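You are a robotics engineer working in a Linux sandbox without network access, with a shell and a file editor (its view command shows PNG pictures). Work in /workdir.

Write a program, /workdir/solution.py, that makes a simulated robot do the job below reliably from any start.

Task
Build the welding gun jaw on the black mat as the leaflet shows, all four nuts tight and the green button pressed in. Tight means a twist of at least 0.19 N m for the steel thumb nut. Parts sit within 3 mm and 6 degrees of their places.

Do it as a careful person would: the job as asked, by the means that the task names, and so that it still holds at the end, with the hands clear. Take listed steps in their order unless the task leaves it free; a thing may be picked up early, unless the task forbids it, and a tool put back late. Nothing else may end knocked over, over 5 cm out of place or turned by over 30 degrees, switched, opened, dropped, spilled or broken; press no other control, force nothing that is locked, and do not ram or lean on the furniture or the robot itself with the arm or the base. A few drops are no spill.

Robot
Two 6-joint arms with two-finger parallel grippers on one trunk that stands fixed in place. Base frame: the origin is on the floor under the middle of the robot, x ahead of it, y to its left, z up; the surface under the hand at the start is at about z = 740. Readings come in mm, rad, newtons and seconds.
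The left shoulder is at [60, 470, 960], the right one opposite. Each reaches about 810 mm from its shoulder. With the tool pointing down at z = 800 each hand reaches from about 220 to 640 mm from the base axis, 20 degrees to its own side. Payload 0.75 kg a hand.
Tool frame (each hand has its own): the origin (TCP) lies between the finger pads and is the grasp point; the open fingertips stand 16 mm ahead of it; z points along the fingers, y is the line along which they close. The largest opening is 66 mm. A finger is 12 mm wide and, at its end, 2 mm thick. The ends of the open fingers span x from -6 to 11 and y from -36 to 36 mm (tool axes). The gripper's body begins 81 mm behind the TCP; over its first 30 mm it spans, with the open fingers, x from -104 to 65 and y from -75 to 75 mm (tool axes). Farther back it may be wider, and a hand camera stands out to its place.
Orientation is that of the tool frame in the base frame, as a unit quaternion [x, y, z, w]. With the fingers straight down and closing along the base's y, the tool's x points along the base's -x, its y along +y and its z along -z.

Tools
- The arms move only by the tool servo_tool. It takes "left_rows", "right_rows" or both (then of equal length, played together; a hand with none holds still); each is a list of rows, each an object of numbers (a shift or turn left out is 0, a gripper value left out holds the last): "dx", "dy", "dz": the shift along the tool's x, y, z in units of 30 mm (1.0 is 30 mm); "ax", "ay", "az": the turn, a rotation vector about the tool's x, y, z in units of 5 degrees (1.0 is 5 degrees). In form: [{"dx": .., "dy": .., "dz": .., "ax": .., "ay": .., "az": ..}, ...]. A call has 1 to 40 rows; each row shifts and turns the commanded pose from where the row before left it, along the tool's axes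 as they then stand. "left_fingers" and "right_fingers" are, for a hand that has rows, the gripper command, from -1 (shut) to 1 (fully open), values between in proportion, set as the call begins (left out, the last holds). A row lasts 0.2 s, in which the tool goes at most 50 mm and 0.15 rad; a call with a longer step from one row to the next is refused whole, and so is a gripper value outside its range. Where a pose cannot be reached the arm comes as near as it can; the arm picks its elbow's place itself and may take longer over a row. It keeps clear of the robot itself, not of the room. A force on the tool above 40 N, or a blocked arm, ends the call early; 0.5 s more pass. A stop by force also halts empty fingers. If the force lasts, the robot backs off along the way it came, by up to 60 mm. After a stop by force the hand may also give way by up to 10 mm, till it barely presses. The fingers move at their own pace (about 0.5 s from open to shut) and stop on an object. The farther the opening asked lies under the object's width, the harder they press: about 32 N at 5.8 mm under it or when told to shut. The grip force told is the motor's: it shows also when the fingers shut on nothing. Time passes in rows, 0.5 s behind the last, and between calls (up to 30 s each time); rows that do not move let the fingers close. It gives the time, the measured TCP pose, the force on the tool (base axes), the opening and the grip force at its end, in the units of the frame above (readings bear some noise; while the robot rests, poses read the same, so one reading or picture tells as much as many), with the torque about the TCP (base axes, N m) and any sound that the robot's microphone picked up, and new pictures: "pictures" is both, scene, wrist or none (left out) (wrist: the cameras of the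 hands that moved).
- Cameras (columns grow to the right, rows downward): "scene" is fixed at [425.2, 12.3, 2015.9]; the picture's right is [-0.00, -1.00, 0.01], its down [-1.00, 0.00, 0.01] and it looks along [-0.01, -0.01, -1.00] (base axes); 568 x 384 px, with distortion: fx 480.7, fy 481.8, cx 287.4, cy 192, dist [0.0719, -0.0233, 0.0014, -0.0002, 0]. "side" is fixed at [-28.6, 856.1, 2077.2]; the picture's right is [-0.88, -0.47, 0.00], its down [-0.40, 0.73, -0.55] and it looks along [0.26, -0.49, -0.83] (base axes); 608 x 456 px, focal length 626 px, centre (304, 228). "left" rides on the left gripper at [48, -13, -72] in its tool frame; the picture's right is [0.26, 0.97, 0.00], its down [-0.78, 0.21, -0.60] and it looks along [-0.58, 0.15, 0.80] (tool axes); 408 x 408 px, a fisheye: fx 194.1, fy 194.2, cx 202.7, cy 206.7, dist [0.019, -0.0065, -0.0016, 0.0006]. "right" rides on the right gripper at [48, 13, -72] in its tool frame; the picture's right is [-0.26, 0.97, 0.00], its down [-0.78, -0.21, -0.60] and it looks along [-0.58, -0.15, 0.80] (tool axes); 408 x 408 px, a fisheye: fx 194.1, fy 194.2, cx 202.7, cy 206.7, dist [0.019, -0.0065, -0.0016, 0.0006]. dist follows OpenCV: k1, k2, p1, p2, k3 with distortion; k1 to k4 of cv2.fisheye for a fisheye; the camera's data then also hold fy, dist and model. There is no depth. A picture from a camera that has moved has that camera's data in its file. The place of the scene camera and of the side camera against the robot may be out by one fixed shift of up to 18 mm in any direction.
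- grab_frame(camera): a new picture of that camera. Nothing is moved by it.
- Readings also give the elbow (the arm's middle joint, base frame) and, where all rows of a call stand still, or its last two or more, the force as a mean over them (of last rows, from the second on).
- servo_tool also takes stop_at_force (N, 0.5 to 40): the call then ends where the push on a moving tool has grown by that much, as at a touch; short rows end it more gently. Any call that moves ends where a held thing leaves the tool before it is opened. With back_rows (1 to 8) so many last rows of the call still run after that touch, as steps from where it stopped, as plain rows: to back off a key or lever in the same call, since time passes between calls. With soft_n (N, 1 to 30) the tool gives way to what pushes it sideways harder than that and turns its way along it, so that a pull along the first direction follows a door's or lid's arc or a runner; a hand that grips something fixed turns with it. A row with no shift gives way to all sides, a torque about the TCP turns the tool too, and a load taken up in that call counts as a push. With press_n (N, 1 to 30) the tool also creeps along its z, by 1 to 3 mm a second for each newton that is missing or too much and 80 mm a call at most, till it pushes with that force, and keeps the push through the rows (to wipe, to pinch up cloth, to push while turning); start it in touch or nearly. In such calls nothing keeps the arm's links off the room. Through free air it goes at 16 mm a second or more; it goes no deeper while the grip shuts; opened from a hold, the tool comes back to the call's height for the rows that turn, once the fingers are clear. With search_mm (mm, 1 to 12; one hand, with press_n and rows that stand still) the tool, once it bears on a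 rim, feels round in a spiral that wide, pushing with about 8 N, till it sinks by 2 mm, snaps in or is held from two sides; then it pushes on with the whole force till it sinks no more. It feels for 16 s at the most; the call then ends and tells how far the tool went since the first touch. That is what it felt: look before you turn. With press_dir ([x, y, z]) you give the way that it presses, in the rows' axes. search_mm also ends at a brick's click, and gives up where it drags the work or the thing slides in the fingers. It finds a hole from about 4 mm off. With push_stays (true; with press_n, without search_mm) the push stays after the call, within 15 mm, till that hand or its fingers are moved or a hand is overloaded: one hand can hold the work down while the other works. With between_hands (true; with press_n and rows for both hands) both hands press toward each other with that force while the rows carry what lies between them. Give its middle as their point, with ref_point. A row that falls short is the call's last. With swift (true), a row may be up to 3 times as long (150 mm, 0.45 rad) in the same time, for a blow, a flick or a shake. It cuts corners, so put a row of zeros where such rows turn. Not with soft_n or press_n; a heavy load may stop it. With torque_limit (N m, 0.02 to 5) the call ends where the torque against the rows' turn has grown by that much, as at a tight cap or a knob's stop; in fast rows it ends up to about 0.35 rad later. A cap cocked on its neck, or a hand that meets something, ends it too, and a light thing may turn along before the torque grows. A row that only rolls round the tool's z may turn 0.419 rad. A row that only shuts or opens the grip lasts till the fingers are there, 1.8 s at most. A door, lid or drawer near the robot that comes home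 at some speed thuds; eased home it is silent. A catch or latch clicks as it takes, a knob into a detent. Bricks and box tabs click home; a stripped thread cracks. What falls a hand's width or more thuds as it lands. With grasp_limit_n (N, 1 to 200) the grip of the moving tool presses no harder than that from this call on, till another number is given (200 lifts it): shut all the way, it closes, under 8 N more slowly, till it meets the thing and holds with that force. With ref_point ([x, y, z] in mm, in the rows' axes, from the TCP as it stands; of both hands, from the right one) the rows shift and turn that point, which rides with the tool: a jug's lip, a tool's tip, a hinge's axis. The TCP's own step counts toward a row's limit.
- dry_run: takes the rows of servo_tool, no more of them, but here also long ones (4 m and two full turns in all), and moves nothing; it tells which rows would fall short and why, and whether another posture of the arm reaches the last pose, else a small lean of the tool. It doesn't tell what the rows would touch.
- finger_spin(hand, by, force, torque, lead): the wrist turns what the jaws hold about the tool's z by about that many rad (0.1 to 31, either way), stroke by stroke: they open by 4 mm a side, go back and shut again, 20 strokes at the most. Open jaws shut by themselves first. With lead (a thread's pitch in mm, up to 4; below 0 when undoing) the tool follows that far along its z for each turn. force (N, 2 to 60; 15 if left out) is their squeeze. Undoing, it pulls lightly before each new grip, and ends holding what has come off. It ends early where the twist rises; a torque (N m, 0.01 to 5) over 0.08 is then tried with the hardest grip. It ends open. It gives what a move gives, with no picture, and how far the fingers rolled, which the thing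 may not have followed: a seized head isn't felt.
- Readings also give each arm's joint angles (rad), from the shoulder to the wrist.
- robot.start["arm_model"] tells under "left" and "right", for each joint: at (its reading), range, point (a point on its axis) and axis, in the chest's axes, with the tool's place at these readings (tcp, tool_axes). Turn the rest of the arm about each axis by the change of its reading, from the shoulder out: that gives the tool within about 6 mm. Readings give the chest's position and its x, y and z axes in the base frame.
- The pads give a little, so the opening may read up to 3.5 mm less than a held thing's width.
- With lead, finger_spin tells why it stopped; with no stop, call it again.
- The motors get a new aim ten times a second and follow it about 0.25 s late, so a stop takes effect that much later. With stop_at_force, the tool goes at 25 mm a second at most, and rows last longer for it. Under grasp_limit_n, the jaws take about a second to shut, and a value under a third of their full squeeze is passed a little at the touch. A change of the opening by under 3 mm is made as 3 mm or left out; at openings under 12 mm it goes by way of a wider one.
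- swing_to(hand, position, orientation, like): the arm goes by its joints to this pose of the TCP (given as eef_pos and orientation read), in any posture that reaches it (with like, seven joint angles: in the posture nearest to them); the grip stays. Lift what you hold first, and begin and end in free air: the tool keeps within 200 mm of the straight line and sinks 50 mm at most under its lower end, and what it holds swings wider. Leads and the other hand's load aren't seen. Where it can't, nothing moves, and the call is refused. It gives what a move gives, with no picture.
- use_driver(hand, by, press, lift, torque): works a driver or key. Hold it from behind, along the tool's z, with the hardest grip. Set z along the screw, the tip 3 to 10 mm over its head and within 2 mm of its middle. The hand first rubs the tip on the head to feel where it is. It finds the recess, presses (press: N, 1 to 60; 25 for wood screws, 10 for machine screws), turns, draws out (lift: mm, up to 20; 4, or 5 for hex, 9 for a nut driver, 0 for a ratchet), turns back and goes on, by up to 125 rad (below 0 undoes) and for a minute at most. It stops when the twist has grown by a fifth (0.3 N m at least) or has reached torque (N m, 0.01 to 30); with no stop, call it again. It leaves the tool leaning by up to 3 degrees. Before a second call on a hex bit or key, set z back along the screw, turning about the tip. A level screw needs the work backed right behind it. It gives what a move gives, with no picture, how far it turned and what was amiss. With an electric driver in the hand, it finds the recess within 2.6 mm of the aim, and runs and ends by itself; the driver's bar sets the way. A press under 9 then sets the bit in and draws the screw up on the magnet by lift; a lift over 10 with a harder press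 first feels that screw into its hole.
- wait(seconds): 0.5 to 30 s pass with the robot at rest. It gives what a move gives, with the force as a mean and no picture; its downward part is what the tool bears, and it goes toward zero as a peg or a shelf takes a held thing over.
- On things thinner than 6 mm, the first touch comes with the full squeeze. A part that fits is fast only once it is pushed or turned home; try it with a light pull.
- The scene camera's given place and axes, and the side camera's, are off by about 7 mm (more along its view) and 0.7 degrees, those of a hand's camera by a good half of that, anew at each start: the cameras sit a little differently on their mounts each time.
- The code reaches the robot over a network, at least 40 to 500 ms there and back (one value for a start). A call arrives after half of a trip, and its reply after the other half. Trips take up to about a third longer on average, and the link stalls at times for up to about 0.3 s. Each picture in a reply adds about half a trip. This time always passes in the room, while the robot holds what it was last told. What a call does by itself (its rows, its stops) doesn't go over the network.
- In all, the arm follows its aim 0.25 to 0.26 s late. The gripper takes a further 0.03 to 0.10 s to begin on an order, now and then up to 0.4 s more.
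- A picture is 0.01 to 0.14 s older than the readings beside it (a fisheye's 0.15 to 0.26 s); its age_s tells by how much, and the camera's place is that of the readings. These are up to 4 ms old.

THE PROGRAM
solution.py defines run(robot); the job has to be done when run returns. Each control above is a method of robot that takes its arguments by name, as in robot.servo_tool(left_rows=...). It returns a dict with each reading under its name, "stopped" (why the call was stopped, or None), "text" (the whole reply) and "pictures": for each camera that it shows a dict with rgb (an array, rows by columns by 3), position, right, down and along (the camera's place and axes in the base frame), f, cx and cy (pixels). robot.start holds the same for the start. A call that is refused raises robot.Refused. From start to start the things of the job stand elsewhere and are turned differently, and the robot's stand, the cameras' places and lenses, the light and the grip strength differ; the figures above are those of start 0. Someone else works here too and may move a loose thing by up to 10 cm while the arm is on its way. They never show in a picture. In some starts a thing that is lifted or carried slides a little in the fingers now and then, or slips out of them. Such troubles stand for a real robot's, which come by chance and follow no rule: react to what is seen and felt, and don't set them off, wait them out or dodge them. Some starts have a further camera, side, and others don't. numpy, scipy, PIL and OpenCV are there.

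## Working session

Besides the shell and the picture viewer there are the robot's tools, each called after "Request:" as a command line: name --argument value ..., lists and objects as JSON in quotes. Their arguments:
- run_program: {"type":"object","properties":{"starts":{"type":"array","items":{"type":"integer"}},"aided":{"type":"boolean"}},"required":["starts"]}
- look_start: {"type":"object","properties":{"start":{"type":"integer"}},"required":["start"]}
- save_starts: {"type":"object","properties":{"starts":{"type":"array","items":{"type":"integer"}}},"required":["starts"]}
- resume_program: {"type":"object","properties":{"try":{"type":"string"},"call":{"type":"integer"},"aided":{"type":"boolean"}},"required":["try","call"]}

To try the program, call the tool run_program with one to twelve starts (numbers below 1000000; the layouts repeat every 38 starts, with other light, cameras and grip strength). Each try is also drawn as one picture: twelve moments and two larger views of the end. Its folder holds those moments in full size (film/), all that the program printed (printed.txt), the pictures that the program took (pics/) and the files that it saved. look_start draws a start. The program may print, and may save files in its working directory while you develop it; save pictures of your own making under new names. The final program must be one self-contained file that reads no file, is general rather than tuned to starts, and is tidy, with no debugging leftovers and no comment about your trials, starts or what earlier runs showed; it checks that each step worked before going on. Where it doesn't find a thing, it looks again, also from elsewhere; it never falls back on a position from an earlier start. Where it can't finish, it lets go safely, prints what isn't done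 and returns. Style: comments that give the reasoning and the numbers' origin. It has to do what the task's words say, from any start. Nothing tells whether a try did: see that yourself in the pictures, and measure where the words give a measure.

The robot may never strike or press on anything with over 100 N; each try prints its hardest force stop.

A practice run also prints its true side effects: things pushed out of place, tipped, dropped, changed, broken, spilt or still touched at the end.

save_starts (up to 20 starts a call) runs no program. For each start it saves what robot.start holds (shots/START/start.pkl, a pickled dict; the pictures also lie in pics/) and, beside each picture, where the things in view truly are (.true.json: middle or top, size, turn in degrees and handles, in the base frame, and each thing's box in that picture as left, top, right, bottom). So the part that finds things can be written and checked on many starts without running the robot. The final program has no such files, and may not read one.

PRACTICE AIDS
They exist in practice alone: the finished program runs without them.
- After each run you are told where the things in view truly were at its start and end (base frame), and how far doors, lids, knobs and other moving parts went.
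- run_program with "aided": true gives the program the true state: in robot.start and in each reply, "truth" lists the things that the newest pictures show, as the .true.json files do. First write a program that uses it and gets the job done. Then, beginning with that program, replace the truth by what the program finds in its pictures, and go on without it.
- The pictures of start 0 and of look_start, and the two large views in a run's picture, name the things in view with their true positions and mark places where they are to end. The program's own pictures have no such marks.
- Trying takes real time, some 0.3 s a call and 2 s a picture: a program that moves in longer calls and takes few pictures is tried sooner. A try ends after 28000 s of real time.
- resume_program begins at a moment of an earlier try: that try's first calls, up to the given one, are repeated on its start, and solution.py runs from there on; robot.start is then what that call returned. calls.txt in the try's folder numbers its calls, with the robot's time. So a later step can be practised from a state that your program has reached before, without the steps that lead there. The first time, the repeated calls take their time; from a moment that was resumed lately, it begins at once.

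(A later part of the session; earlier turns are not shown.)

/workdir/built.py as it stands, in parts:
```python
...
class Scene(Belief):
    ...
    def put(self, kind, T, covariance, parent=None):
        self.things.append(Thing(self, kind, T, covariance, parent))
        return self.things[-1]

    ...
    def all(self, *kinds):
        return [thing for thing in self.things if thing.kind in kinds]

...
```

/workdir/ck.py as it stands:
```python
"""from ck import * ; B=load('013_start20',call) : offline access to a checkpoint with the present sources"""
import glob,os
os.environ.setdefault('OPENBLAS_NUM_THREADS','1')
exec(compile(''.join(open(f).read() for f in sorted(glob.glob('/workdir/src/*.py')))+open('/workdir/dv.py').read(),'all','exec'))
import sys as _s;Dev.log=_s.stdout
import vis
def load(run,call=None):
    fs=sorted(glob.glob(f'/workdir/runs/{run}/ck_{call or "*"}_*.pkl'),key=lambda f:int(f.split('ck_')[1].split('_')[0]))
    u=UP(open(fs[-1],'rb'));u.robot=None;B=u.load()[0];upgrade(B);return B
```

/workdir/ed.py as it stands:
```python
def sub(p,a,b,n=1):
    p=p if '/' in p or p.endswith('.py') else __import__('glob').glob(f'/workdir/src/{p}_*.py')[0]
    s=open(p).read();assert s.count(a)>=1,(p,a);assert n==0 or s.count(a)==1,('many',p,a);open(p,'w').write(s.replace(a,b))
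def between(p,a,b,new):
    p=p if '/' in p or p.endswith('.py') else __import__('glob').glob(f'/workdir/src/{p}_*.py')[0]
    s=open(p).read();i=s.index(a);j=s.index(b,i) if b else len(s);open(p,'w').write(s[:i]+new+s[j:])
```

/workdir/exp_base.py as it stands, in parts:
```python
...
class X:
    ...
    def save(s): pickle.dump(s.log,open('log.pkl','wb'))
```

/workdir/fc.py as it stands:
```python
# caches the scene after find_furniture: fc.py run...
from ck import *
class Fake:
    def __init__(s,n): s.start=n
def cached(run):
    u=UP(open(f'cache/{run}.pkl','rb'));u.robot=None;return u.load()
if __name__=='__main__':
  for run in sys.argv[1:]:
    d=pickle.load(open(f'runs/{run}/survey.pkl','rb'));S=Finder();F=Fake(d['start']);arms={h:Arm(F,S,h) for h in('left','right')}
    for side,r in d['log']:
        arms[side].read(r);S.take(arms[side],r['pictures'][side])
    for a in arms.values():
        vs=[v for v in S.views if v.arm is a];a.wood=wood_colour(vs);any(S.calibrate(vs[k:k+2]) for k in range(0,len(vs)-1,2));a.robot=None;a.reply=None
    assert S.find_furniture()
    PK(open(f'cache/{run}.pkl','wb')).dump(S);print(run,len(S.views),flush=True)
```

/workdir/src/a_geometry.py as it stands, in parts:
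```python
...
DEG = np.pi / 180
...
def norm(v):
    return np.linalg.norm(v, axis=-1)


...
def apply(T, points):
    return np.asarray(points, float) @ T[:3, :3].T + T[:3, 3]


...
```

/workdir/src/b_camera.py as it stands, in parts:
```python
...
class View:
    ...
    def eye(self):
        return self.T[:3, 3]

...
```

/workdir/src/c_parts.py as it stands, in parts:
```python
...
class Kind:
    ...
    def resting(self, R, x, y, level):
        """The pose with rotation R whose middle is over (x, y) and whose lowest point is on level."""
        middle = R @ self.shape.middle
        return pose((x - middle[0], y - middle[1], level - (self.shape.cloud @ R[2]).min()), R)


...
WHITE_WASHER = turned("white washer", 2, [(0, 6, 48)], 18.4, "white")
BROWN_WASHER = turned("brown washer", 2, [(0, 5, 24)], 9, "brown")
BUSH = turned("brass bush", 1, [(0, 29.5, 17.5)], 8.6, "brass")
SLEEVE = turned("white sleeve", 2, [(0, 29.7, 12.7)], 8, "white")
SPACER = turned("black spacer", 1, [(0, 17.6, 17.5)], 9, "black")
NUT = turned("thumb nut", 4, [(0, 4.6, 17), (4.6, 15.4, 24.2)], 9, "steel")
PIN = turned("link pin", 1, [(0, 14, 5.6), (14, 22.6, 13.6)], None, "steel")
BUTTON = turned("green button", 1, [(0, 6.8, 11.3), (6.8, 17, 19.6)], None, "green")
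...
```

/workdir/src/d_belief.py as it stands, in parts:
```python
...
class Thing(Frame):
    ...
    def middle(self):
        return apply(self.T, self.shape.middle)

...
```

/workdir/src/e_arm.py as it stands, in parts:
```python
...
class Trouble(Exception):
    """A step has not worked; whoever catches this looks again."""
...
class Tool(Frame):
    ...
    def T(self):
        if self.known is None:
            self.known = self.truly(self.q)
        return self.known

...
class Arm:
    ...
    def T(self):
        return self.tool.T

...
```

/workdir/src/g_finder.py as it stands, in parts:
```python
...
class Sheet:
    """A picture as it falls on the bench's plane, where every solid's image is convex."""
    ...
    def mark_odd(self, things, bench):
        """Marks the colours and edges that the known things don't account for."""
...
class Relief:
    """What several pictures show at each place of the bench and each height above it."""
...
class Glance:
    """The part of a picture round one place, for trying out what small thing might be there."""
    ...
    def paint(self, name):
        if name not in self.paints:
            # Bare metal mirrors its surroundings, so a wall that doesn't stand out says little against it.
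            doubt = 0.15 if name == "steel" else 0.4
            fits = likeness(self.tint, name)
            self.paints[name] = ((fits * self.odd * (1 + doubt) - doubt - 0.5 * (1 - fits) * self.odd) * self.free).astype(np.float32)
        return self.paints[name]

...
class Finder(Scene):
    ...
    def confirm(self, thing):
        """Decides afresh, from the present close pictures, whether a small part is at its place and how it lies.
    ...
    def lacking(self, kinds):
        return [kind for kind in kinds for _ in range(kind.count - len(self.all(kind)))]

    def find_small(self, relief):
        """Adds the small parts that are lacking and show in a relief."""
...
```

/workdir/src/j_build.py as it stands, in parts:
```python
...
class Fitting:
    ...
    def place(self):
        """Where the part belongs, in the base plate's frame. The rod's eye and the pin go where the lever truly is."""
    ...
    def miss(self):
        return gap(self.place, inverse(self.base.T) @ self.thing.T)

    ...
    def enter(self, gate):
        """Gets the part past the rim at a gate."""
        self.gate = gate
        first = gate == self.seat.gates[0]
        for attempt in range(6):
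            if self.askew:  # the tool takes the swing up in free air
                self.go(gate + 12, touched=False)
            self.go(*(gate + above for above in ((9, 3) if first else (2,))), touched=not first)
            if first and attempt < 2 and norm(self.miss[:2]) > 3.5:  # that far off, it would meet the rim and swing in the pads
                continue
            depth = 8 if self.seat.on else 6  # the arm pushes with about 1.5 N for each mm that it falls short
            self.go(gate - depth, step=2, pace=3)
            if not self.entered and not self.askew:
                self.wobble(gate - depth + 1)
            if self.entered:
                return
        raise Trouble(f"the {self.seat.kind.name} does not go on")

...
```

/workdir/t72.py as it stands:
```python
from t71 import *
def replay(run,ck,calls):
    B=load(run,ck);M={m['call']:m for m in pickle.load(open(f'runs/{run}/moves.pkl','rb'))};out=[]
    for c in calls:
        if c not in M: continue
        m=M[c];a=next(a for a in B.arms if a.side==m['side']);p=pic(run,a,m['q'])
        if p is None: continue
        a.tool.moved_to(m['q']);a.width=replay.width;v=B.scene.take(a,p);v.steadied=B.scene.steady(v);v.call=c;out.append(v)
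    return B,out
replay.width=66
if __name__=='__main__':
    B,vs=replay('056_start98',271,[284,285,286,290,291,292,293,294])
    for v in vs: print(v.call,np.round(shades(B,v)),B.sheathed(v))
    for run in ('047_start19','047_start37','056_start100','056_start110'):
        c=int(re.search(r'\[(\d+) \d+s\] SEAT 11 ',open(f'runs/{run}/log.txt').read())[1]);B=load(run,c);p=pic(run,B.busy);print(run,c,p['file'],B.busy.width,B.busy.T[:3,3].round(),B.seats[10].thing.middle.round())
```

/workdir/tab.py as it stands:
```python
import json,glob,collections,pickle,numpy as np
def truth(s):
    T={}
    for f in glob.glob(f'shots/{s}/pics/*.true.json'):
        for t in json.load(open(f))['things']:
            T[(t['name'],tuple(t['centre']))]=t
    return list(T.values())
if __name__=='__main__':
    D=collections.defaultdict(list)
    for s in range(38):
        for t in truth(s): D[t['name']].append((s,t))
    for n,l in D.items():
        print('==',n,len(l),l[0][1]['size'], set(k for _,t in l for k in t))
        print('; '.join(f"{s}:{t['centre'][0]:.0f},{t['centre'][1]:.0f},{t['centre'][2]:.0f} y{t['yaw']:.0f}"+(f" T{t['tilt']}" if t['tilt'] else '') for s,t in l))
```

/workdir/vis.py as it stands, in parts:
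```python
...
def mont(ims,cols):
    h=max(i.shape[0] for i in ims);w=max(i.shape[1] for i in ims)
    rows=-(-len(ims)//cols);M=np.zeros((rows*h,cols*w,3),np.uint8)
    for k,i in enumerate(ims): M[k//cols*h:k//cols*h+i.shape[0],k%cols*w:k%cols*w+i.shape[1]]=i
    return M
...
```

```bash
cd /workdir && cat > p6.py <<'EOF'
from ed import *
sub('j','''            if self.askew:  # the tool takes the swing up in free air
''','''            if norm(self.miss[3:5]) > 25 * DEG:
                raise Trouble(f"the {self.seat.kind.name} has swung in the fingers")
            if self.askew:  # the tool takes a small swing up in free air
''')
EOF
python3 p6.py; cat > fe.py <<'EOF'
# evaluates find_small on cached surveys
from fc import *
import tab
NAME={WHITE_WASHER:'white thrust washer',BROWN_WASHER:'brown insulating washer',BUSH:'brass pivot bush',SLEEVE:'white insulating sleeve',SPACER:'black spacer',PIN:'steel link pin',BUTTON:'green trigger button'}
def ev(run):
    S=cached(run);T=tab.truth(int(run.split('start')[1])%38);t=time.process_time();S.find_small(Relief(S.views))
    nm=lambda k:k.name.split()[1]
    wrong=[nm(t.kind)+'?'*int(t.doubtful)+str(t.middle.round()) for t in S.all(*NAME) if all(norm(x['centre']-t.middle)>14 for x in T if x['name']==NAME[t.kind])]
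    missed=[(nm(k),np.round(x['centre']).astype(int).tolist(),next((i for i,p in enumerate(S.unknown) if norm((p-x['centre'])[:2])<16),None)) for k in NAME for x in T if x['name']==NAME[k] and all(norm(x['centre']-t.middle)>14 for t in S.all(k))]
    print(f"{run} lack {[nm(k) for k in S.lacking([NUT])]} missed {missed} wrong {wrong} doubt {[nm(t.kind) for t in S.things if t.doubtful]} unk {len(S.unknown)} {time.process_time()-t:.0f}s",flush=True)
    return S
if __name__=='__main__':
    runs=sys.argv[2:] or sorted(os.path.basename(f)[:-4] for f in glob.glob('cache/*.pkl'))
    k,n=map(int,sys.argv[1].split('/'))
    for run in runs[k::n]: ev(run)
EOF
sleep 45; cat fc1.log fc2.log | wc -l; (python3 fe.py 0/2 > fe0.log 2>&1 &); python3 fe.py 1/2 > fe1.log 2>&1; sleep 5; sort fe0.log fe1.log | tee fe_old.log
```

```text
22
039_start24 lack [] missed [('sleeve', [484, 271, 773], 5)] wrong ['sleeve?[306.  40. 759.]'] doubt ['sleeve', 'button'] unk 22 24s
040_start8 lack [] missed [('sleeve', [225, 384, 773], 17)] wrong [] doubt ['nut', 'pin'] unk 23 25s
042_start0 lack [] missed [('pin', [660, 388, 751], 2)] wrong ['pin?[384. -12. 747.]'] doubt ['button', 'nut', 'sleeve', 'pin'] unk 27 25s
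042_start16 lack [] missed [] wrong [] doubt ['pin', 'nut'] unk 24 21s
042_start20 lack [] missed [] wrong [] doubt ['pin'] unk 23 23s
042_start30 lack [] missed [] wrong [] doubt ['nut'] unk 24 19s
042_start31 lack [] missed [] wrong [] doubt ['nut', 'nut', 'sleeve'] unk 27 20s
042_start7 lack [] missed [('pin', [489, 229, 747], 0)] wrong ['pin?[419. 369. 745.]'] doubt ['button', 'sleeve', 'pin'] unk 25 22s
043_start33 lack [] missed [('pin', [625, 72, 751], 1)] wrong ['pin?[305. 285. 749.]'] doubt ['nut', 'sleeve', 'pin'] unk 26 23s
047_start1 lack [] missed [] wrong [] doubt ['spacer'] unk 21 22s
047_start10 lack [] missed [('sleeve', [299, 302, 761], 5)] wrong [] doubt [] unk 23 23s
056_start100 lack [] missed [('sleeve', [484, 271, 773], 23)] wrong ['sleeve?[362. 299. 744.]'] doubt ['washer', 'nut', 'button', 'sleeve'] unk 26 22s
056_start102 lack [] missed [('sleeve', [206, 314, 755], None)] wrong [] doubt ['pin', 'washer'] unk 26 24s
056_start103 lack [] missed [] wrong [] doubt ['sleeve'] unk 23 22s
056_start110 lack [] missed [('sleeve', [718, 320, 755], 10)] wrong ['sleeve?[388. 300. 744.]'] doubt ['sleeve', 'button'] unk 26 20s
056_start111 lack [] missed [('washer', [475, 287, 768], 5)] wrong [] doubt ['button', 'sleeve'] unk 23 21s
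056_start84 lack [] missed [('sleeve', [225, 384, 773], None)] wrong [] doubt ['pin'] unk 25 23s
056_start87 lack [] missed [] wrong [] doubt ['sleeve'] unk 24 22s
056_start91 lack [] missed [] wrong [] doubt ['pin', 'sleeve', 'nut', 'bush'] unk 28 23s
056_start93 lack [] missed [] wrong [] doubt ['nut'] unk 20 22s
056_start98 lack [] missed [] wrong [] doubt ['sleeve', 'washer'] unk 25 22s
```

```bash
cd /workdir && cat > t75.py <<'EOF'
from t72 import *
def conf(run,ck,calls,place,kind=SLEEVE,show=None):
    B,vs=replay(run,ck,calls);S=B.scene
    t=S.put(kind,kind.resting(np.eye(3),*place[:2],place[2]-8),S.LOOSE);t.doubtful=True
    if show:
        sh=[Sheet(v) for v in vs];[s.mark_odd([x for x in S.things if x is not t],S.bench) for s in sh];ims=[]
        for s in sh:
            g=Glance(s,t.middle);p=g.paint('white');px=(g.centre+np.stack(np.meshgrid(*[np.arange(-52,53)/g.scale]*2),-1)).astype(np.float32)
            ims+=[cv2.remap(s.view.rgb,px,None,1)]+[np.dstack([np.clip(255*x,0,255).astype(np.uint8) for x in y]) for y in ([g.odd]*3,[-p,p,0*p],[norm(g.edges)]*3)]
        vis.save(show,cv2.resize(vis.mont(ims,4),None,fx=2.5,fy=2.5))
    r=S.confirm(t);print(run,calls,r,t.middle.round(),[(k.name.split()[1],round(float(m)),round(float(sh),2),round(np.arccos(T[2,2])/DEG),apply(T,k.shape.middle).round()) for m,sh,k,T in S.answers][:4])
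if __name__=='__main__':
    conf('056_start84',203,[122,124],(230,385,777),show='a')
    conf('056_start84',203,[31,32],(230,385,777),show='b')
EOF
python3 t75.py; python3 -c "
import cv2,numpy as np;cv2.imwrite('v/a.png',np.vstack([cv2.imread('v/a.png'),cv2.imread('v/b.png')]))"
```

```text
[0 0s]   confirm white sleeve False [230. 385. 784.] [('spacer', 13, 0.61, 1), ('nut', 12, 0.42, 28), ('pin', 8, 0.67, 29), ('nut', 8, 0.49, 179), ('nut', 5, 0.49, 77)] cpu0.9
056_start84 [122, 124] False [230. 385. 784.] [('spacer', 13, 0.61, 1, array([230., 385., 750.])), ('nut', 12, 0.42, 28, array([238., 385., 757.])), ('pin', 8, 0.67, 29, array([228., 385., 751.])), ('nut', 8, 0.49, 179, array([231., 385., 751.]))]
[0 0s]   confirm white sleeve False [230. 385. 784.] [('spacer', 26, 0.63, 30), ('nut', 19, 0.54, 157), ('nut', 14, 0.36, 107), ('nut', 13, 0.68, 38), ('nut', 10, 0.55, 53), ('washer', -3, 0.26, 0)] cpu0.5
056_start84 [31, 32] False [230. 385. 784.] [('spacer', 26, 0.63, 30, array([225., 384., 768.])), ('nut', 19, 0.54, 157, array([226., 387., 757.])), ('nut', 14, 0.36, 107, array([228., 391., 772.])), ('nut', 13, 0.68, 38, array([226., 388., 756.]))]
```

View /workdir/v/a.png

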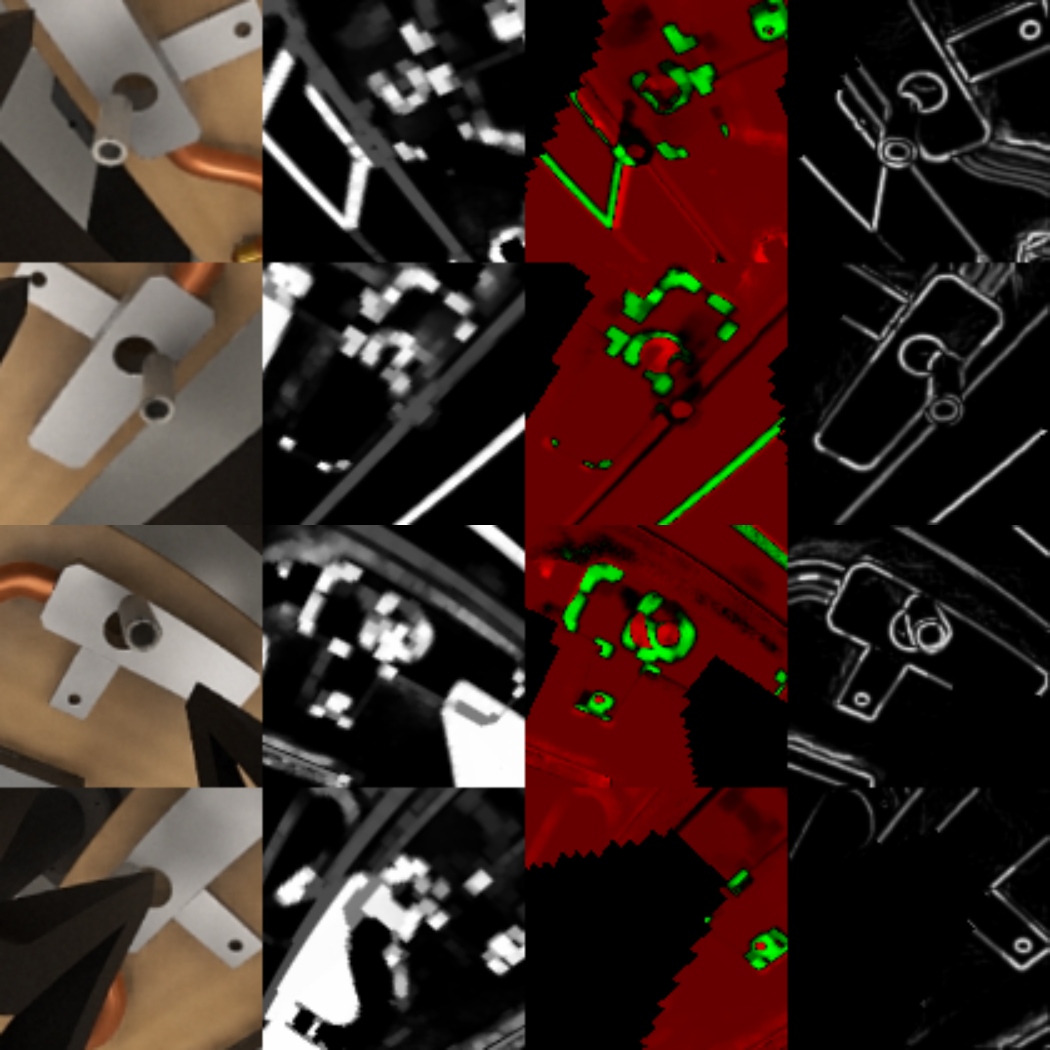

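```bash
cd /workdir; wc -l src/*; cat src/g_finder.py
```

```text
   252 src/a_geometry.py
   155 src/b_camera.py
   131 src/c_parts.py
   222 src/d_belief.py
   335 src/e_arm.py
   122 src/f_eyes.py
   558 src/g_finder.py
   281 src/h_planner.py
   360 src/i_hands.py
   702 src/j_build.py
    12 src/k_main.py
  3130 total


# ----------------------------------------------------------------------------------------------
# Finding things whose places are not known
# ----------------------------------------------------------------------------------------------
def wood_colour(views):
    """The bench is most of what a hand's camera sees below it, and the only large thing of its hue."""
    colours = np.vstack([log_colours(view.rgb[20:200:4, 60:350:4]).reshape(-1, 3) for view in views])
    return np.median(colours[(abs(colours[:, :2] - (0.26, -0.37)) < (0.18, 0.23)).all(1) & (colours[:, 2] > 4.2)], 0)


def tints(rgb, wood):
    """Colours as PAINTS has them; taking off the wood's removes the camera's cast and exposure."""
    return log_colours(rgb) - wood.astype(np.float32)


def likeness(tint, paint, shade=1.0):
    """0 to 1: how well colours suit a paint, from full light to this much of the way to shade."""
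    lit, shaded, scatter = np.array(PAINTS[paint], np.float32)
    off, way = (tint - lit) / scatter, (shaded - lit) / scatter * np.float32(shade)
    off -= np.clip(off @ way / (way @ way), 0, 1)[..., None] * way
    return 1 / (1 + (np.einsum("...i,...i", off, off) / 6) ** 2)


class Sheet:
    """A picture as it falls on the bench's plane, where every solid's image is convex."""
    CELL, HALF = 2.0, 165

    def __init__(self, view):
        self.view, self.eye = view, view.eye.copy()
        steps = np.arange(-self.HALF, self.HALF) * self.CELL
        points = np.stack(np.broadcast_arrays(self.eye[0] + steps[:, None], self.eye[1] + steps, TABLE), -1)
        pixels = view.pixels(points).astype(np.float32)
        self.rgb = cv2.remap(cv2.GaussianBlur(view.rgb, (3, 3), 0.6), pixels, None, cv2.INTER_LINEAR)
        free = view.sees(points[::3, ::3].reshape(-1, 3)).reshape(len(steps) // 3, -1).astype(np.uint8)
        free = cv2.erode(cv2.resize(free, self.rgb.shape[:2], interpolation=cv2.INTER_NEAREST), np.ones((13, 13)))
        # Slanting views are coarse and see less behind things.
        self.weight = (free * np.clip(1.15 - (np.hypot(steps[:, None], steps) / steps[-1]) ** 2 * 1.15, 0, 1)).astype(np.float32)
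        self.odd = None

    def channel(self, name):
        if name == "edges":
            return edge_field(self.rgb.astype(np.float32) @ View.MIX.T, lambda slope: self.view.clarity(0.7 * slope))
        return self.odd if name == "odd" else likeness(tints(self.rgb, self.view.arm.wood), name)

    def cells(self, points, parts=1):
        """Where points show, as (column, row), in these parts of a cell."""
        stretch = (self.eye[2] - TABLE) / np.maximum(self.eye[2] - points[:, 2:], 20)
        return np.rint(parts * ((points[:, 1::-1] - self.eye[1::-1]) * stretch / self.CELL + self.HALF)).astype(np.int32)

    def mark_odd(self, things, bench):
        """Marks the colours and edges that the known things don't account for."""
        size, near = self.weight.shape, np.ones((3, 3))
        faces, labels, lines = [None, ("wood", 1.0)], np.zeros(size, np.uint8), np.zeros((*size, 3), np.float32)
        cv2.fillConvexPoly(labels, self.cells(bench), 1)
        rim = cv2.polylines(np.zeros(size, np.uint8), [self.cells(bench)], True, 1, 7)
        things = [t for t in things if norm((t.middle - self.eye)[:2]) < self.HALF * self.CELL + t.shape.radius]
        pieces = [(apply(t.T, np.vstack([p.skin[:, :3], p.creases[:, :3]])), p, t.kind) for t in things for p in t.shape.pieces]
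        blind = np.zeros(size, np.uint8)
        for points, piece, kind in sorted(pieces, key=lambda entry: entry[0][:, 2].max() + (entry[1].paint == "hole")):
            outline = cv2.convexHull(self.cells(points))
            if piece.paint == "hole":
                cv2.fillConvexPoly(labels, cv2.convexHull(self.cells(points[points[:, 2] > points[:, 2].max() - 1.5])), 0)
            elif len(piece.limbs) or kind in (LEAFLET, CYLINDER):  # round metal has highlights and mirror images all over
                cv2.fillConvexPoly(labels if kind is TRAY else blind, outline, int(kind is not TRAY))
            else:
                top = cv2.convexHull(self.cells(points[points[:, 2] > points[:, 2].max() - 1.5]))
                for polygon, face in ((outline, (piece.paint, 1.3)), (top, (piece.paint, 0.45))):
                    faces += [face] * (face not in faces)
                    cv2.fillConvexPoly(labels, polygon, faces.index(face))
        for thing in things:
            known = self.view.lines_of(thing.shape, thing.T)
            ends = [self.cells(known["points"] + 4 * way * known["tangents"]) for way in (-1, 1)]
            across = unit(np.diff([self.cells(known["points"] + way * known["tangents"], 100) for way in (-1, 1)], axis=0)[0][:, ::-1] * (1, -1))
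            for a, b, direction in zip(*ends, doubled(across)):
                cv2.line(lines, tuple(map(int, a)), tuple(map(int, b)), (*map(float, direction), 1), 3)
        tint, field = tints(self.rgb, self.view.arm.wood), self.channel("edges")
        explained = cv2.dilate((labels == 0).astype(np.float32), near)
        for label, face in enumerate(faces[1:], 1):
            explained = np.maximum(explained, likeness(tint, *face) * cv2.dilate((labels == label).astype(np.uint8), near))
        # An edge is accounted for by a known line that runs nearby in the same direction.
        edges = np.maximum(norm(field) - 1.3 * np.maximum((field * lines[..., :2]).sum(-1), 0), 0)
        self.blind = cv2.dilate(blind, near)
        odd = np.maximum((1 - explained) * (1 - 0.5 * lines[..., 2]), cv2.dilate(edges, np.ones((2, 2))))
        self.odd = (odd * (1 - 0.7 * rim) * (1 - self.blind)).astype(np.float32)


class Relief:
    """What several pictures show at each place of the bench and each height above it."""
    CORNER, SIZE = np.array([150.0, -660]), (345, 700)  # all that the hands can reach

    def __init__(self, views):
        self.sheets = [Sheet(view) for view in views]
        self.layers = {}

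    def gather(self, images, level):
        total = np.zeros(self.SIZE + images[0].shape[2:], np.float32)
        for sheet, image in zip(self.sheets, images):
            shrink = 1 - level / (sheet.eye[2] - TABLE)
            row, column = (sheet.eye[:2] - self.CORNER) / Sheet.CELL - Sheet.HALF * shrink
            total += cv2.warpAffine(image, np.array([[shrink, 0, column], [0, shrink, row]]), self.SIZE[::-1])
        return total

    def layer(self, name, level, doubt=0.1):
        """A channel's mean over the pictures that see a place, with a prior of this weight for 'nothing there'."""
        if (name, level) not in self.layers:
            if name == "seen":
                self.layers[name, level] = self.gather([sheet.weight for sheet in self.sheets], level)
            else:
                images = [(sheet.channel(name).T * sheet.weight.T).T for sheet in self.sheets]
                self.layers[name, level] = (self.gather(images, level).T / (self.layer("seen", level).T + doubt)).T
        return self.layers[name, level]

    def places(self, cells):
        return self.CORNER + np.asarray(cells) * Sheet.CELL

    def cells(self, points):
        return np.rint((points[:, 1::-1] - self.CORNER[::-1]) / Sheet.CELL).astype(np.int32)

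    def bench(self):
        """The corners of the bench top as far as it shows."""
        wood = cv2.morphologyEx((self.layer("wood", 0) > 0.45).astype(np.uint8), cv2.MORPH_OPEN, np.ones((7, 7)))
        corners = self.places(cv2.convexHull(np.argwhere(wood).astype(np.int32))[:, 0])
        return np.c_[corners, np.full(len(corners), TABLE)]

    def draw(self, layer, anchors, paint, known, random, count=30000):
        """Poses (x, y, yaw) that lay one of anchors on a place of their paint that no known thing takes."""
        free = np.zeros(self.SIZE, np.uint8)
        cv2.fillConvexPoly(free, self.cells(self.bench()), 1)
        for thing in known:
            for piece in thing.shape.pieces[:1] if thing.kind in (TRAY, LEAFLET) else thing.shape.pieces:
                if thing.kind in (TRAY, LEAFLET) or piece.paint == paint != "black":
                    cv2.fillConvexPoly(free, cv2.convexHull(self.cells(apply(thing.T, piece.skin[:, :3]))), 0)
        cells = np.argwhere(free & (cv2.blur(layer, (3, 3)) > 0.45))
        if not len(cells):
            return np.zeros((0, 3))
        yaws = random.uniform(-np.pi, np.pi, count)
        arms = np.exp(1j * yaws) * (random.choice(anchors, count)[:, :2] @ (1, 1j))
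        return np.c_[self.places(random.choice(cells, count)) - np.c_[arms.real, arms.imag], yaws]

    def search(self, kind, R, level, random, known, beside=None):
        """Likely poses (score, T) of a large thing that rests with rotation R on this level, off the known things."""
        T = shifted(pose(R=R), -Z * ((kind.shape.cloud @ R[2]).min() - level))
        skin, paints = apply(T, kind.shape.skin[:, :3]), kind.shape.paint
        eye = apply(inverse(T), Z * 1e4)
        up = (kind.shape.skin[:, 3:] @ R[2] > 0.45) & (skin[:, 2] < level + 43) & ~kind.shape.hides(kind.shape.skin[:, :3], eye)
        lines = kind.shape.lines(eye)
        lines = some(lines, lines["facing"] & ~kind.shape.hides(lines["points"], eye) & (abs(lines["tangents"] @ R[2]) < 0.5))
        points, across = apply(T, lines["points"]), unit(np.cross(lines["tangents"] @ R.T, Z))
        lines = some(dict(points=points, across=across, outward=unit(lines["outward"] @ R.T * (1, 1, 0))), points[:, 2] < level + 43)
        # Probes: (layer, points, directions of edges or None, weight). The layers are made at one height each.
        height = lambda points: int(4 * round(np.median(points[:, 2]) / 4))
        pick = random.permutation(len(lines["points"]))[:70]
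        probes = [("edges", lines["points"][pick], lines["across"][pick], 1.2)]
        for paint in set(paints[up]):
            probes.append((paint, random.permutation(skin[up & (paints == paint)])[:30], None, (paints[up] == paint).mean() ** 0.5))
        main, anchors = max(probes[1:], key=lambda probe: probe[3])[:2]
        ring = lines["points"][pick] + 7 * lines["outward"][pick]
        ring = ring[~kind.shape.hides(apply(inverse(T), ring * (1, 1, 0)), eye, 3)]
        probes.append((beside, ring, None, 0.7) if beside else (main, ring, None, -0.7))
        layers = [self.layer(name, height(points)) for name, points, _, _ in probes]

        def score(poses, blur):
            total, (c, s) = 0, np.array([np.cos(poses[:, 2:]), np.sin(poses[:, 2:])], np.float32)
            for layer, (_, points, across, weight) in zip(layers, probes):
                x, y = points[:, :2].T.astype(np.float32) / Sheet.CELL
                origin = ((poses[:, :2] - self.CORNER) / Sheet.CELL).astype(np.float32)
                values = cv2.remap(cv2.GaussianBlur(layer, (0, 0), blur), origin[:, 1:] + s * x + c * y, origin[:, :1] + c * x - s * y, cv2.INTER_LINEAR)
                if across is not None:  # the sheets' columns run along y, their rows along x
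                    values = blur * (values * doubled(np.stack([s * across[:, 0] + c * across[:, 1], c * across[:, 0] - s * across[:, 1]], -1))).sum(-1)
                total = total + weight * values.mean(1)
            return total / sum(max(probe[3], 0) for probe in probes)

        poses = self.draw(self.layer(main, height(anchors)), anchors, main, known, random)
        if not len(poses):
            return []
        for blur, keep, jitter in ((2.5, 400, 7), (2, 300, 4), (1.5, 200, 2.5), (1, 100, 1.2), (1, 60, 0)):
            scores = score(poses, blur)
            order = np.argsort(-scores)
            # One survivor for each neighbourhood of poses, so that the second best place stays in the race.
            _, first = np.unique(np.floor(poses[order] / (12, 12, 0.25)), axis=0, return_index=True)
            best = order[np.sort(first)[:keep]]
            noise = random.normal(size=(25, len(best), 3)) * jitter * (1, 1, 1.5 / kind.shape.radius)
            noise[0] = 0
            found, poses = poses[best], (poses[best] + noise).reshape(-1, 3)
        distinct = []
        for merit, (x, y, yaw) in zip(scores[best], found):
            U = flat_pose(x, y, TABLE, yaw) @ T
            if all(norm(gap(U, other) * [1, 1, 1, 50, 50, 50]) > 20 for _, other in distinct):
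                distinct.append((merit, U))
        return distinct[:6]


class Glance:
    """The part of a picture round one place, for trying out what small thing might be there."""
    HALF = 52

    def __init__(self, sheet, place):
        view = self.view = sheet.view
        self.scale = min(1.0, 1.1 * norm(place - view.eye) / view.focal[0])  # close pictures are scaled down to about 1 px a mm
        self.centre = view.pixels(place)
        steps = np.arange(-self.HALF, self.HALF + 1) / self.scale
        pixels = (self.centre + np.stack(np.meshgrid(steps, steps), -1)).astype(np.float32)
        rgb = cv2.remap(view.rgb, pixels, None, cv2.INTER_LINEAR)
        self.tint = tints(rgb, view.arm.wood)
        self.edges = cv2.GaussianBlur(edge_field(rgb.astype(np.float32) @ View.MIX.T, view.clarity), (3, 3), 0.5)
        cells = ((view.on_level(pixels, TABLE) - sheet.eye)[..., 1::-1] / Sheet.CELL + Sheet.HALF).astype(np.float32)
        self.odd = cv2.remap(cv2.dilate(sheet.odd, np.ones((2, 2))), cells, None, cv2.INTER_LINEAR)
        self.free = cv2.remap(sheet.weight, cells, None, cv2.INTER_NEAREST) > 0
        self.edges *= (self.free * (0.35 + 0.65 * cv2.dilate(self.odd, np.ones((5, 5)))))[..., None]
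        self.paints = {}

    def spot(self, points):
        return (self.view.pixels(points) - self.centre) * self.scale + self.HALF

    def paint(self, name):
        if name not in self.paints:
            # Bare metal mirrors its surroundings, so a wall that doesn't stand out says little against it.
            doubt = 0.15 if name == "steel" else 0.4
            fits = likeness(self.tint, name)
            self.paints[name] = ((fits * self.odd * (1 + doubt) - doubt - 0.5 * (1 - fits) * self.odd) * self.free).astype(np.float32)
        return self.paints[name]

    def merits(self, kind, T, shifts, others=()):
        """The evidence, in px of clear edge, for a thing of this kind at T shifted by each of shifts."""
        shape, view, eye = kind.shape, self.view, apply(inverse(T), self.view.eye)
        lines = view.lines_of(shape, T)
        skin, slant = apply(T, shape.skin[:, :3]), (shape.skin[:, 3:] * unit(eye - shape.skin[:, :3])).sum(1)
        points = np.vstack([lines["points"], skin])
        shown = np.r_[np.ones(len(lines["points"]), bool), slant > 0.25] & ~shape.hides(apply(inverse(T), points), eye)
        if others:
            shown[shown] = view.sees(points[shown], others)
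        lines, facing = some(lines, shown[:len(lines["points"])]), shown[len(lines["points"]):]
< truncated lines 247-340 >
...oses[np.argsort(0.03 * norm(poses[:, :2] - behind) - scores)[:10]]
        self.put(LEAFLET, flat_pose(*best[0, :2], TABLE, best[0, 2]), RESTING).sure = False

    def find_large(self, kind, relief, views):
        """Looks for one more thing of a large kind."""
        guesses = [(merit, T) for R in kind.rests for level in ((0, 12) if kind is STRIP else (0,))
                   for merit, T in relief.search(kind, R, level, self.random, self.things, "wood" if kind is MAT else None)]
        if kind is RACK:  # its strips hide most of it, but tell where it may be
            guesses += [(0.5, flat_pose(*apply(strip.T, (0, y, 0))[:2], TABLE, heading(strip.T)))
                        for strip in self.all(STRIP) for y in (-29, 29) if strip.middle[2] > TABLE + 12]
        vacant = lambda T: kind is MAT or self.overlap(kind, T) < 0.12 and all(
            norm((twin.middle - apply(T, kind.shape.middle))[:2]) > 20 for twin in self.all(kind))
        guesses = sorted((guess for guess in guesses if vacant(guess[1])), key=lambda guess: -guess[0])
        level = RESTING + spread((3.5, 3.5, 0), (0, 0, 2))
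        tried = []
        for merit, T in guesses[:6]:
            if merit > max(0.05, 0.7 * guesses[0][0]):
                # First as lying level; only if that fits badly as leaning on something.
                for handicap, covariance in ((0, level), (0.06, self.LOOSE), (0.08, 9 * self.LOOSE))[:3 if kind in MOVABLE else 1]:
                    thing = self.put(kind, T, about_middle(kind, T, covariance))
                    match = self.fit(self.facing(thing, views, 4), [thing])
                    self.forget(thing)
                    found = nudged(T, match.steps.reshape(-1, 6).mean(0)) if match and handicap else T
                    if match and vacant(found):
                        tried.append((match.share() + 0.6 * merit - handicap, match.share(), found, self.LOOSE if handicap else level))
                    if not match or match.share() > 0.75:
                        break
        _, share, T, covariance = max(tried, key=lambda entry: entry[0], default=(0, 0, None, None))
        if share < (0.3 if kind is RACK else 0.5):  # the rack is only kept clear of
            return None
        thing = self.put(kind, T, about_middle(kind, T, covariance))
        match = self.fit(self.facing(thing, views, 6), [thing])
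        match.keep()
        thing.sure = kind is not RACK
        return thing

    def find_furniture(self):
        """Finds the large things in the first round of pictures, each find steadying the pictures for the next."""
        if not self.find_base(self.views):
            return False
        for kinds in ((MAT,), (TRAY, STRAIGHT, HOOKED), (TOP, STRIP, STRIP, CYLINDER), (TRAY, STRAIGHT, HOOKED, TOP, STRIP, CYLINDER, RACK)):
            if RACK in kinds:
                self.start_over()
            else:
                self.settle([view for view in self.views if TOP in kinds or view.arm.side == "left"])
            steadied = {view.arm for view in self.views if view.used}
            views = [view for view in self.views if view.arm in steadied]
            relief = Relief(views)
            for kind in kinds:
                if self.lacking([kind]):
                    self.find_large(kind, relief, views)
        if self.lacking([MAT]):  # it lies under the plate, also where it doesn't show well
            self.put(MAT, self.one(BASE).T @ pose((124.5, 49.5, -2.2)), RESTING).sure = False
        self.find_leaflet(relief)
        self.bench = relief.bench()
        return True

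    def supports(self, place, radius=9):
        """The heights above the bench of what a small thing at this place could stand on, or in."""
        around = np.vstack([place * (1, 1, 0), place * (1, 1, 0) + radius * circle(Z, 6)])
        heights = np.arange(62, -1, -0.5)
        column = (around[:, None] + (TABLE + heights[:, None]) * Z).reshape(-1, 3)
        solid = np.zeros(len(column), bool)
        levels = set()
        for thing in self.things:
            if thing.kind not in (LEAFLET, *SMALL) and norm((thing.middle - place)[:2]) < thing.shape.radius + radius:
                solid |= thing.shape.depth(apply(inverse(thing.T), column)) < 0
                for x, y, z0, z1, _ in thing.shape.bores:
                    if norm((apply(thing.T, (x, y, z1)) - place)[:2]) < radius:
                        levels |= {thing.T[2, 3] - TABLE + z for z in (z0, z0 + 5)}
        solid[len(heights) - 1::len(heights)] = True
        levels |= set(heights[solid.reshape(len(around), -1).argmax(1)])
        levels = sorted(levels)
        return [level for k, level in enumerate(levels) if k == 0 or level - levels[k - 1] > 1.4]

    def oddities(self, relief, things):
        """Places (x, y, z) where all pictures show something that is not known, the clearest first."""
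        for sheet in relief.sheets:
            sheet.mark_odd(things, self.bench)
        levels, layers = (8, 16, 26, 36, 46, 56), []
        ground = Ground([thing for thing in things if thing.kind not in (*SMALL, LEAFLET)])
        places = relief.places(np.argwhere(np.ones(relief.SIZE)))
        floor = ground.under(places, 12).reshape(relief.SIZE) - TABLE
        for level in levels:
            seen = relief.gather([sheet.weight * (1 - sheet.blind) for sheet in relief.sheets], level)
            odd = relief.gather([sheet.weight * (1 - sheet.blind) * cv2.GaussianBlur(sheet.odd, (0, 0), 2) for sheet in relief.sheets], level)
            layers.append(odd / (seen + 0.35) * (level < floor + 20) * (floor < 70))  # nothing floats; the platform is higher
        best, level = np.max(layers, 0), np.argmax(layers, 0)
        inner = cv2.fillConvexPoly(np.zeros(relief.SIZE, np.uint8), relief.cells(self.bench), 1)
        best *= cv2.erode(inner, np.ones((5, 5)))
        cells = np.argwhere((best >= cv2.dilate(best, np.ones((13, 13)))) & (best > 0.22))
        cells = cells[np.argsort(-best[tuple(cells.T)])[:40]]
        return [(best[tuple(cell)], np.r_[relief.places(cell), TABLE + levels[level[tuple(cell)]]]) for cell in cells]

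    def guesses(self, glances, place, kinds, leaning):
        """(merit, kind, T) for each way in which a thing of these kinds could be at a place, best first.

        Those of the kinds in leaning may also lean on an edge or in a hole.
        """
        levels, edge_near, found = self.supports(place), len(self.supports(place) + self.supports(place, 20)) > 2, []
        for kind in kinds:
            steps = np.arange(-6, 7) * 1.5 if kind is not WHITE_WASHER else np.arange(-14, 15) * 2.0
            grid = np.array(list(itertools.product(steps, steps, np.array(levels) - levels[0])))
            if sum(np.maximum(glance.paint(kind.shape.paint[0])[36:-36, 36:-36], 0).sum() for glance in glances) < 6 * len(glances):
                continue
            leans = (32, 60, 120, 148)[:4 - 2 * kind.two_faced] if kind in leaning and edge_near else ()
            for R in kind.rests + [rot(Y * lean * DEG) for lean in leans]:
                yaws = [0] if abs(R[2, 2]) > 0.99 else np.arange(0, 180 if kind.two_faced else 360, 30) * DEG
                best = []
                for yaw in yaws:
                    T = kind.resting(rot(Z * yaw) @ R, *place[:2], TABLE + levels[0])
                    merits = sum(glance.merits(kind, T, grid) for glance in glances)
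                    best.append((merits.max(), kind, shifted(T, grid[merits.argmax()])))
                found.append(max(best, key=lambda guess: guess[0]))
        return sorted(found, key=lambda guess: -guess[0])

    def identify(self, sheets, place, kinds, leaning=(NUT,)):
        """What is at a place: (merit per picture, share of its lines seen, kind, T) for the likeliest answers."""
        others = [(t.shape, t.T) for t in self.things if t.kind is not MAT]
        top = max((TABLE + level + 4 for level in self.supports(place) if level < 30), default=0)
        around = np.r_[place[:2], max(place[2], top)] + 8 * np.vstack([circle(Z, 4), Z])
        sheets = [(sheet.view.sees(around, others).mean() ** 2 / norm(place - sheet.eye), sheet) for sheet in sheets]
        sheets = [sheet for worth, sheet in sorted(sheets, key=lambda pair: -pair[0])[:4] if worth > 1 / 450]
        if not sheets:
            return []
        glances, answers = [Glance(sheet, place) for sheet in sheets], []
        guesses = [guess for guess in self.guesses(glances, place, kinds, leaning) if self.overlap(*guess[1:]) < 0.35]
        guesses = [guess for k, guess in enumerate(guesses) if sum(other[1] is guess[1] for other in guesses[:k]) < 4]
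        for merit, kind, T in guesses[:6]:
            if merit > 0.5 * max(guesses[0][0], 0):
                upright = abs(T[2, 2]) > 0.99
                thing = self.put(kind, T, about_middle(kind, T, spread((1.2, 1.2, 1.5), (2, 2, 0) if upright else 9)))
                match = self.fit([sheet.view for sheet in sheets], [thing], least=3)
                self.forget(thing)
                if match:
                    T = nudged(T, match.steps.reshape(-1, 6).mean(0))
                    merit = sum(glance.merits(kind, T, np.zeros((1, 3)), others)[0] for glance in glances)
                    answers.append((merit / len(glances), match.share(), kind, T))
        return sorted(answers, key=lambda answer: -answer[0])

    def confirm(self, thing):
        """Decides afresh, from the present close pictures, whether a small part is at its place and how it lies.

        If another kind of part is there instead, that one is added.
        """
        others = [other for other in self.things if other is not thing]
        sheets = [Sheet(view) for view in self.views]
        for sheet in sheets:
            sheet.mark_odd(others, self.bench)
        self.things.remove(thing)
        answers = self.identify(sheets, thing.middle, SMALL, SMALL)
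        # From this near, a true part shows about 0.8 of its lines, and a chance likeness under 0.5.
        # A hole in bare metal looks like a pin's head, and one part too many has to be very plain.
        least = lambda kind: 40 if not self.lacking([kind]) else 25 if kind in (PIN, NUT) else 12
        expected = lambda merit, kind: kind is thing.kind and not thing.doubtful and merit > 25
        answers = sorted(((merit * share, kind, T) for merit, share, kind, T in answers if merit > least(kind) and self.has_room(kind, T)
                          and share > (0.4 if expected(merit, kind) else 0.5 if merit > 45 else 0.6)), key=lambda answer: -answer[0])
        self.things.append(thing)
        if not answers:
            return False
        _, kind, T = next((answer for answer in answers if answer[1] is thing.kind and answer[0] > 0.65 * answers[0][0]), answers[0])
        found = thing if kind is thing.kind else self.put(kind, T, RESTING)
        # The bench's height is known better than a picture tells that of a part on it.
        above = apply(T, kind.shape.cloud)[:, 2].min() - TABLE
        on_bench = abs(above) < 2.5 and self.supports(apply(T, kind.shape.middle)) == [0]
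        T = shifted(T, -above * on_bench * Z)
        found.reset(T, about_middle(kind, T, spread((1, 1, 0.3 if on_bench else 1), (1, 1, 0) if abs(T[2, 2]) > 0.99 else 4)))
        if found is not thing:
            self.things.remove(thing)
        if match := self.fit(self.views, [found], least=3):
            match.keep()
        if found is not thing:
            self.things.append(thing)
        found.doubtful = False
        return found is thing

    def turn_about(self, thing):
        """Settles on which side and which way round a thing with a square body lies; only its ends tell."""
        def share(T):
            thing.local = T
            match = self.fit(self.views, [thing], least=3)
            return match.share() if match else 0

        centre = pose(thing.kind.centre)
        thing.local = max([thing.local @ centre @ pose(R=R @ rot(Z * turn)) @ inverse(centre) for R in thing.kind.rests for turn in (0, np.pi)], key=share)

    def has_room(self, kind, T):
        """Whether a small part could be at T among the known things."""
        middle, top = apply(T, kind.shape.middle), apply(T, kind.shape.cloud)[:, 2].max()
        mouths = [apply(thing.T, (x, y, z1)) for thing in self.all(*LARGE, TRAY) for x, y, _, z1, _ in thing.shape.bores]
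        if any(norm((mouth - middle)[:2]) < 5 and top < mouth[2] + 2.5 for mouth in mouths):  # that is the dark hole itself
            return False
        if any(other is kind and norm(place - middle) < 8 for other, place in self.phantoms):
            return False
        return self.overlap(kind, T) < 0.3 and all(norm(thing.middle - middle) > 11 for thing in self.all(*SMALL) if not thing.built)

    def lacking(self, kinds):
        return [kind for kind in kinds for _ in range(kind.count - len(self.all(kind)))]

    def find_small(self, relief):
        """Adds the small parts that are lacking and show in a relief."""
        odd = self.oddities(relief, self.things)
        lacking = set(self.lacking(SMALL))
        tries = [(place, lacking) for _, place in odd]
        # Washers hardly stand out of the tray, but its stands are made for them.
        tries += [(apply(tray.T, (x, y, 29)), lacking & {WHITE_WASHER, BROWN_WASHER}) for tray in self.all(TRAY) for x, y, _ in TRAY_STANDS]
        answers = [(*answer, k) for k, (place, kinds) in enumerate(tries) for answer in self.identify(relief.sheets, place, kinds)]
        explained = set()
        for merit, share, kind, T, k in sorted(answers, key=lambda answer: -answer[0]):
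            doubtful = merit < 25 or share < 0.65
            ruled_out = doubtful and any(norm(place - apply(T, kind.shape.middle)) < 14 for place in self.vacant)
            if merit > 4 and share > 0.3 and self.lacking([kind]) and k not in explained and not ruled_out and self.has_room(kind, T):
                thing = self.put(kind, T, about_middle(kind, T, spread(1, (1.5, 1.5, 0) if abs(T[2, 2]) > 0.99 else 5)))
                thing.sure, thing.doubtful = False, doubtful
                explained.add(k)
        self.unknown = self.unexplained([place for _, place in odd] + self.unknown)

    def unexplained(self, places):
        """Those of places that no small part, close look or earlier one of them accounts for."""
        accounted = [(thing.middle, thing.shape.radius + 4) for thing in self.all(*SMALL) if not thing.doubtful] + [(place, 14) for place in self.vacant]
        left = []
        for place in places:
            if all(norm((place - other)[:2]) > radius for other, radius in accounted):
                left.append(place)
                accounted.append((place, 14))
        return left


def about_middle(kind, T, covariance):
    """The covariance of a pose whose turns are about the thing's middle, not its origin."""
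    M = carry(-T[:3, :3] @ kind.shape.middle)
    return M @ covariance @ M.T
```

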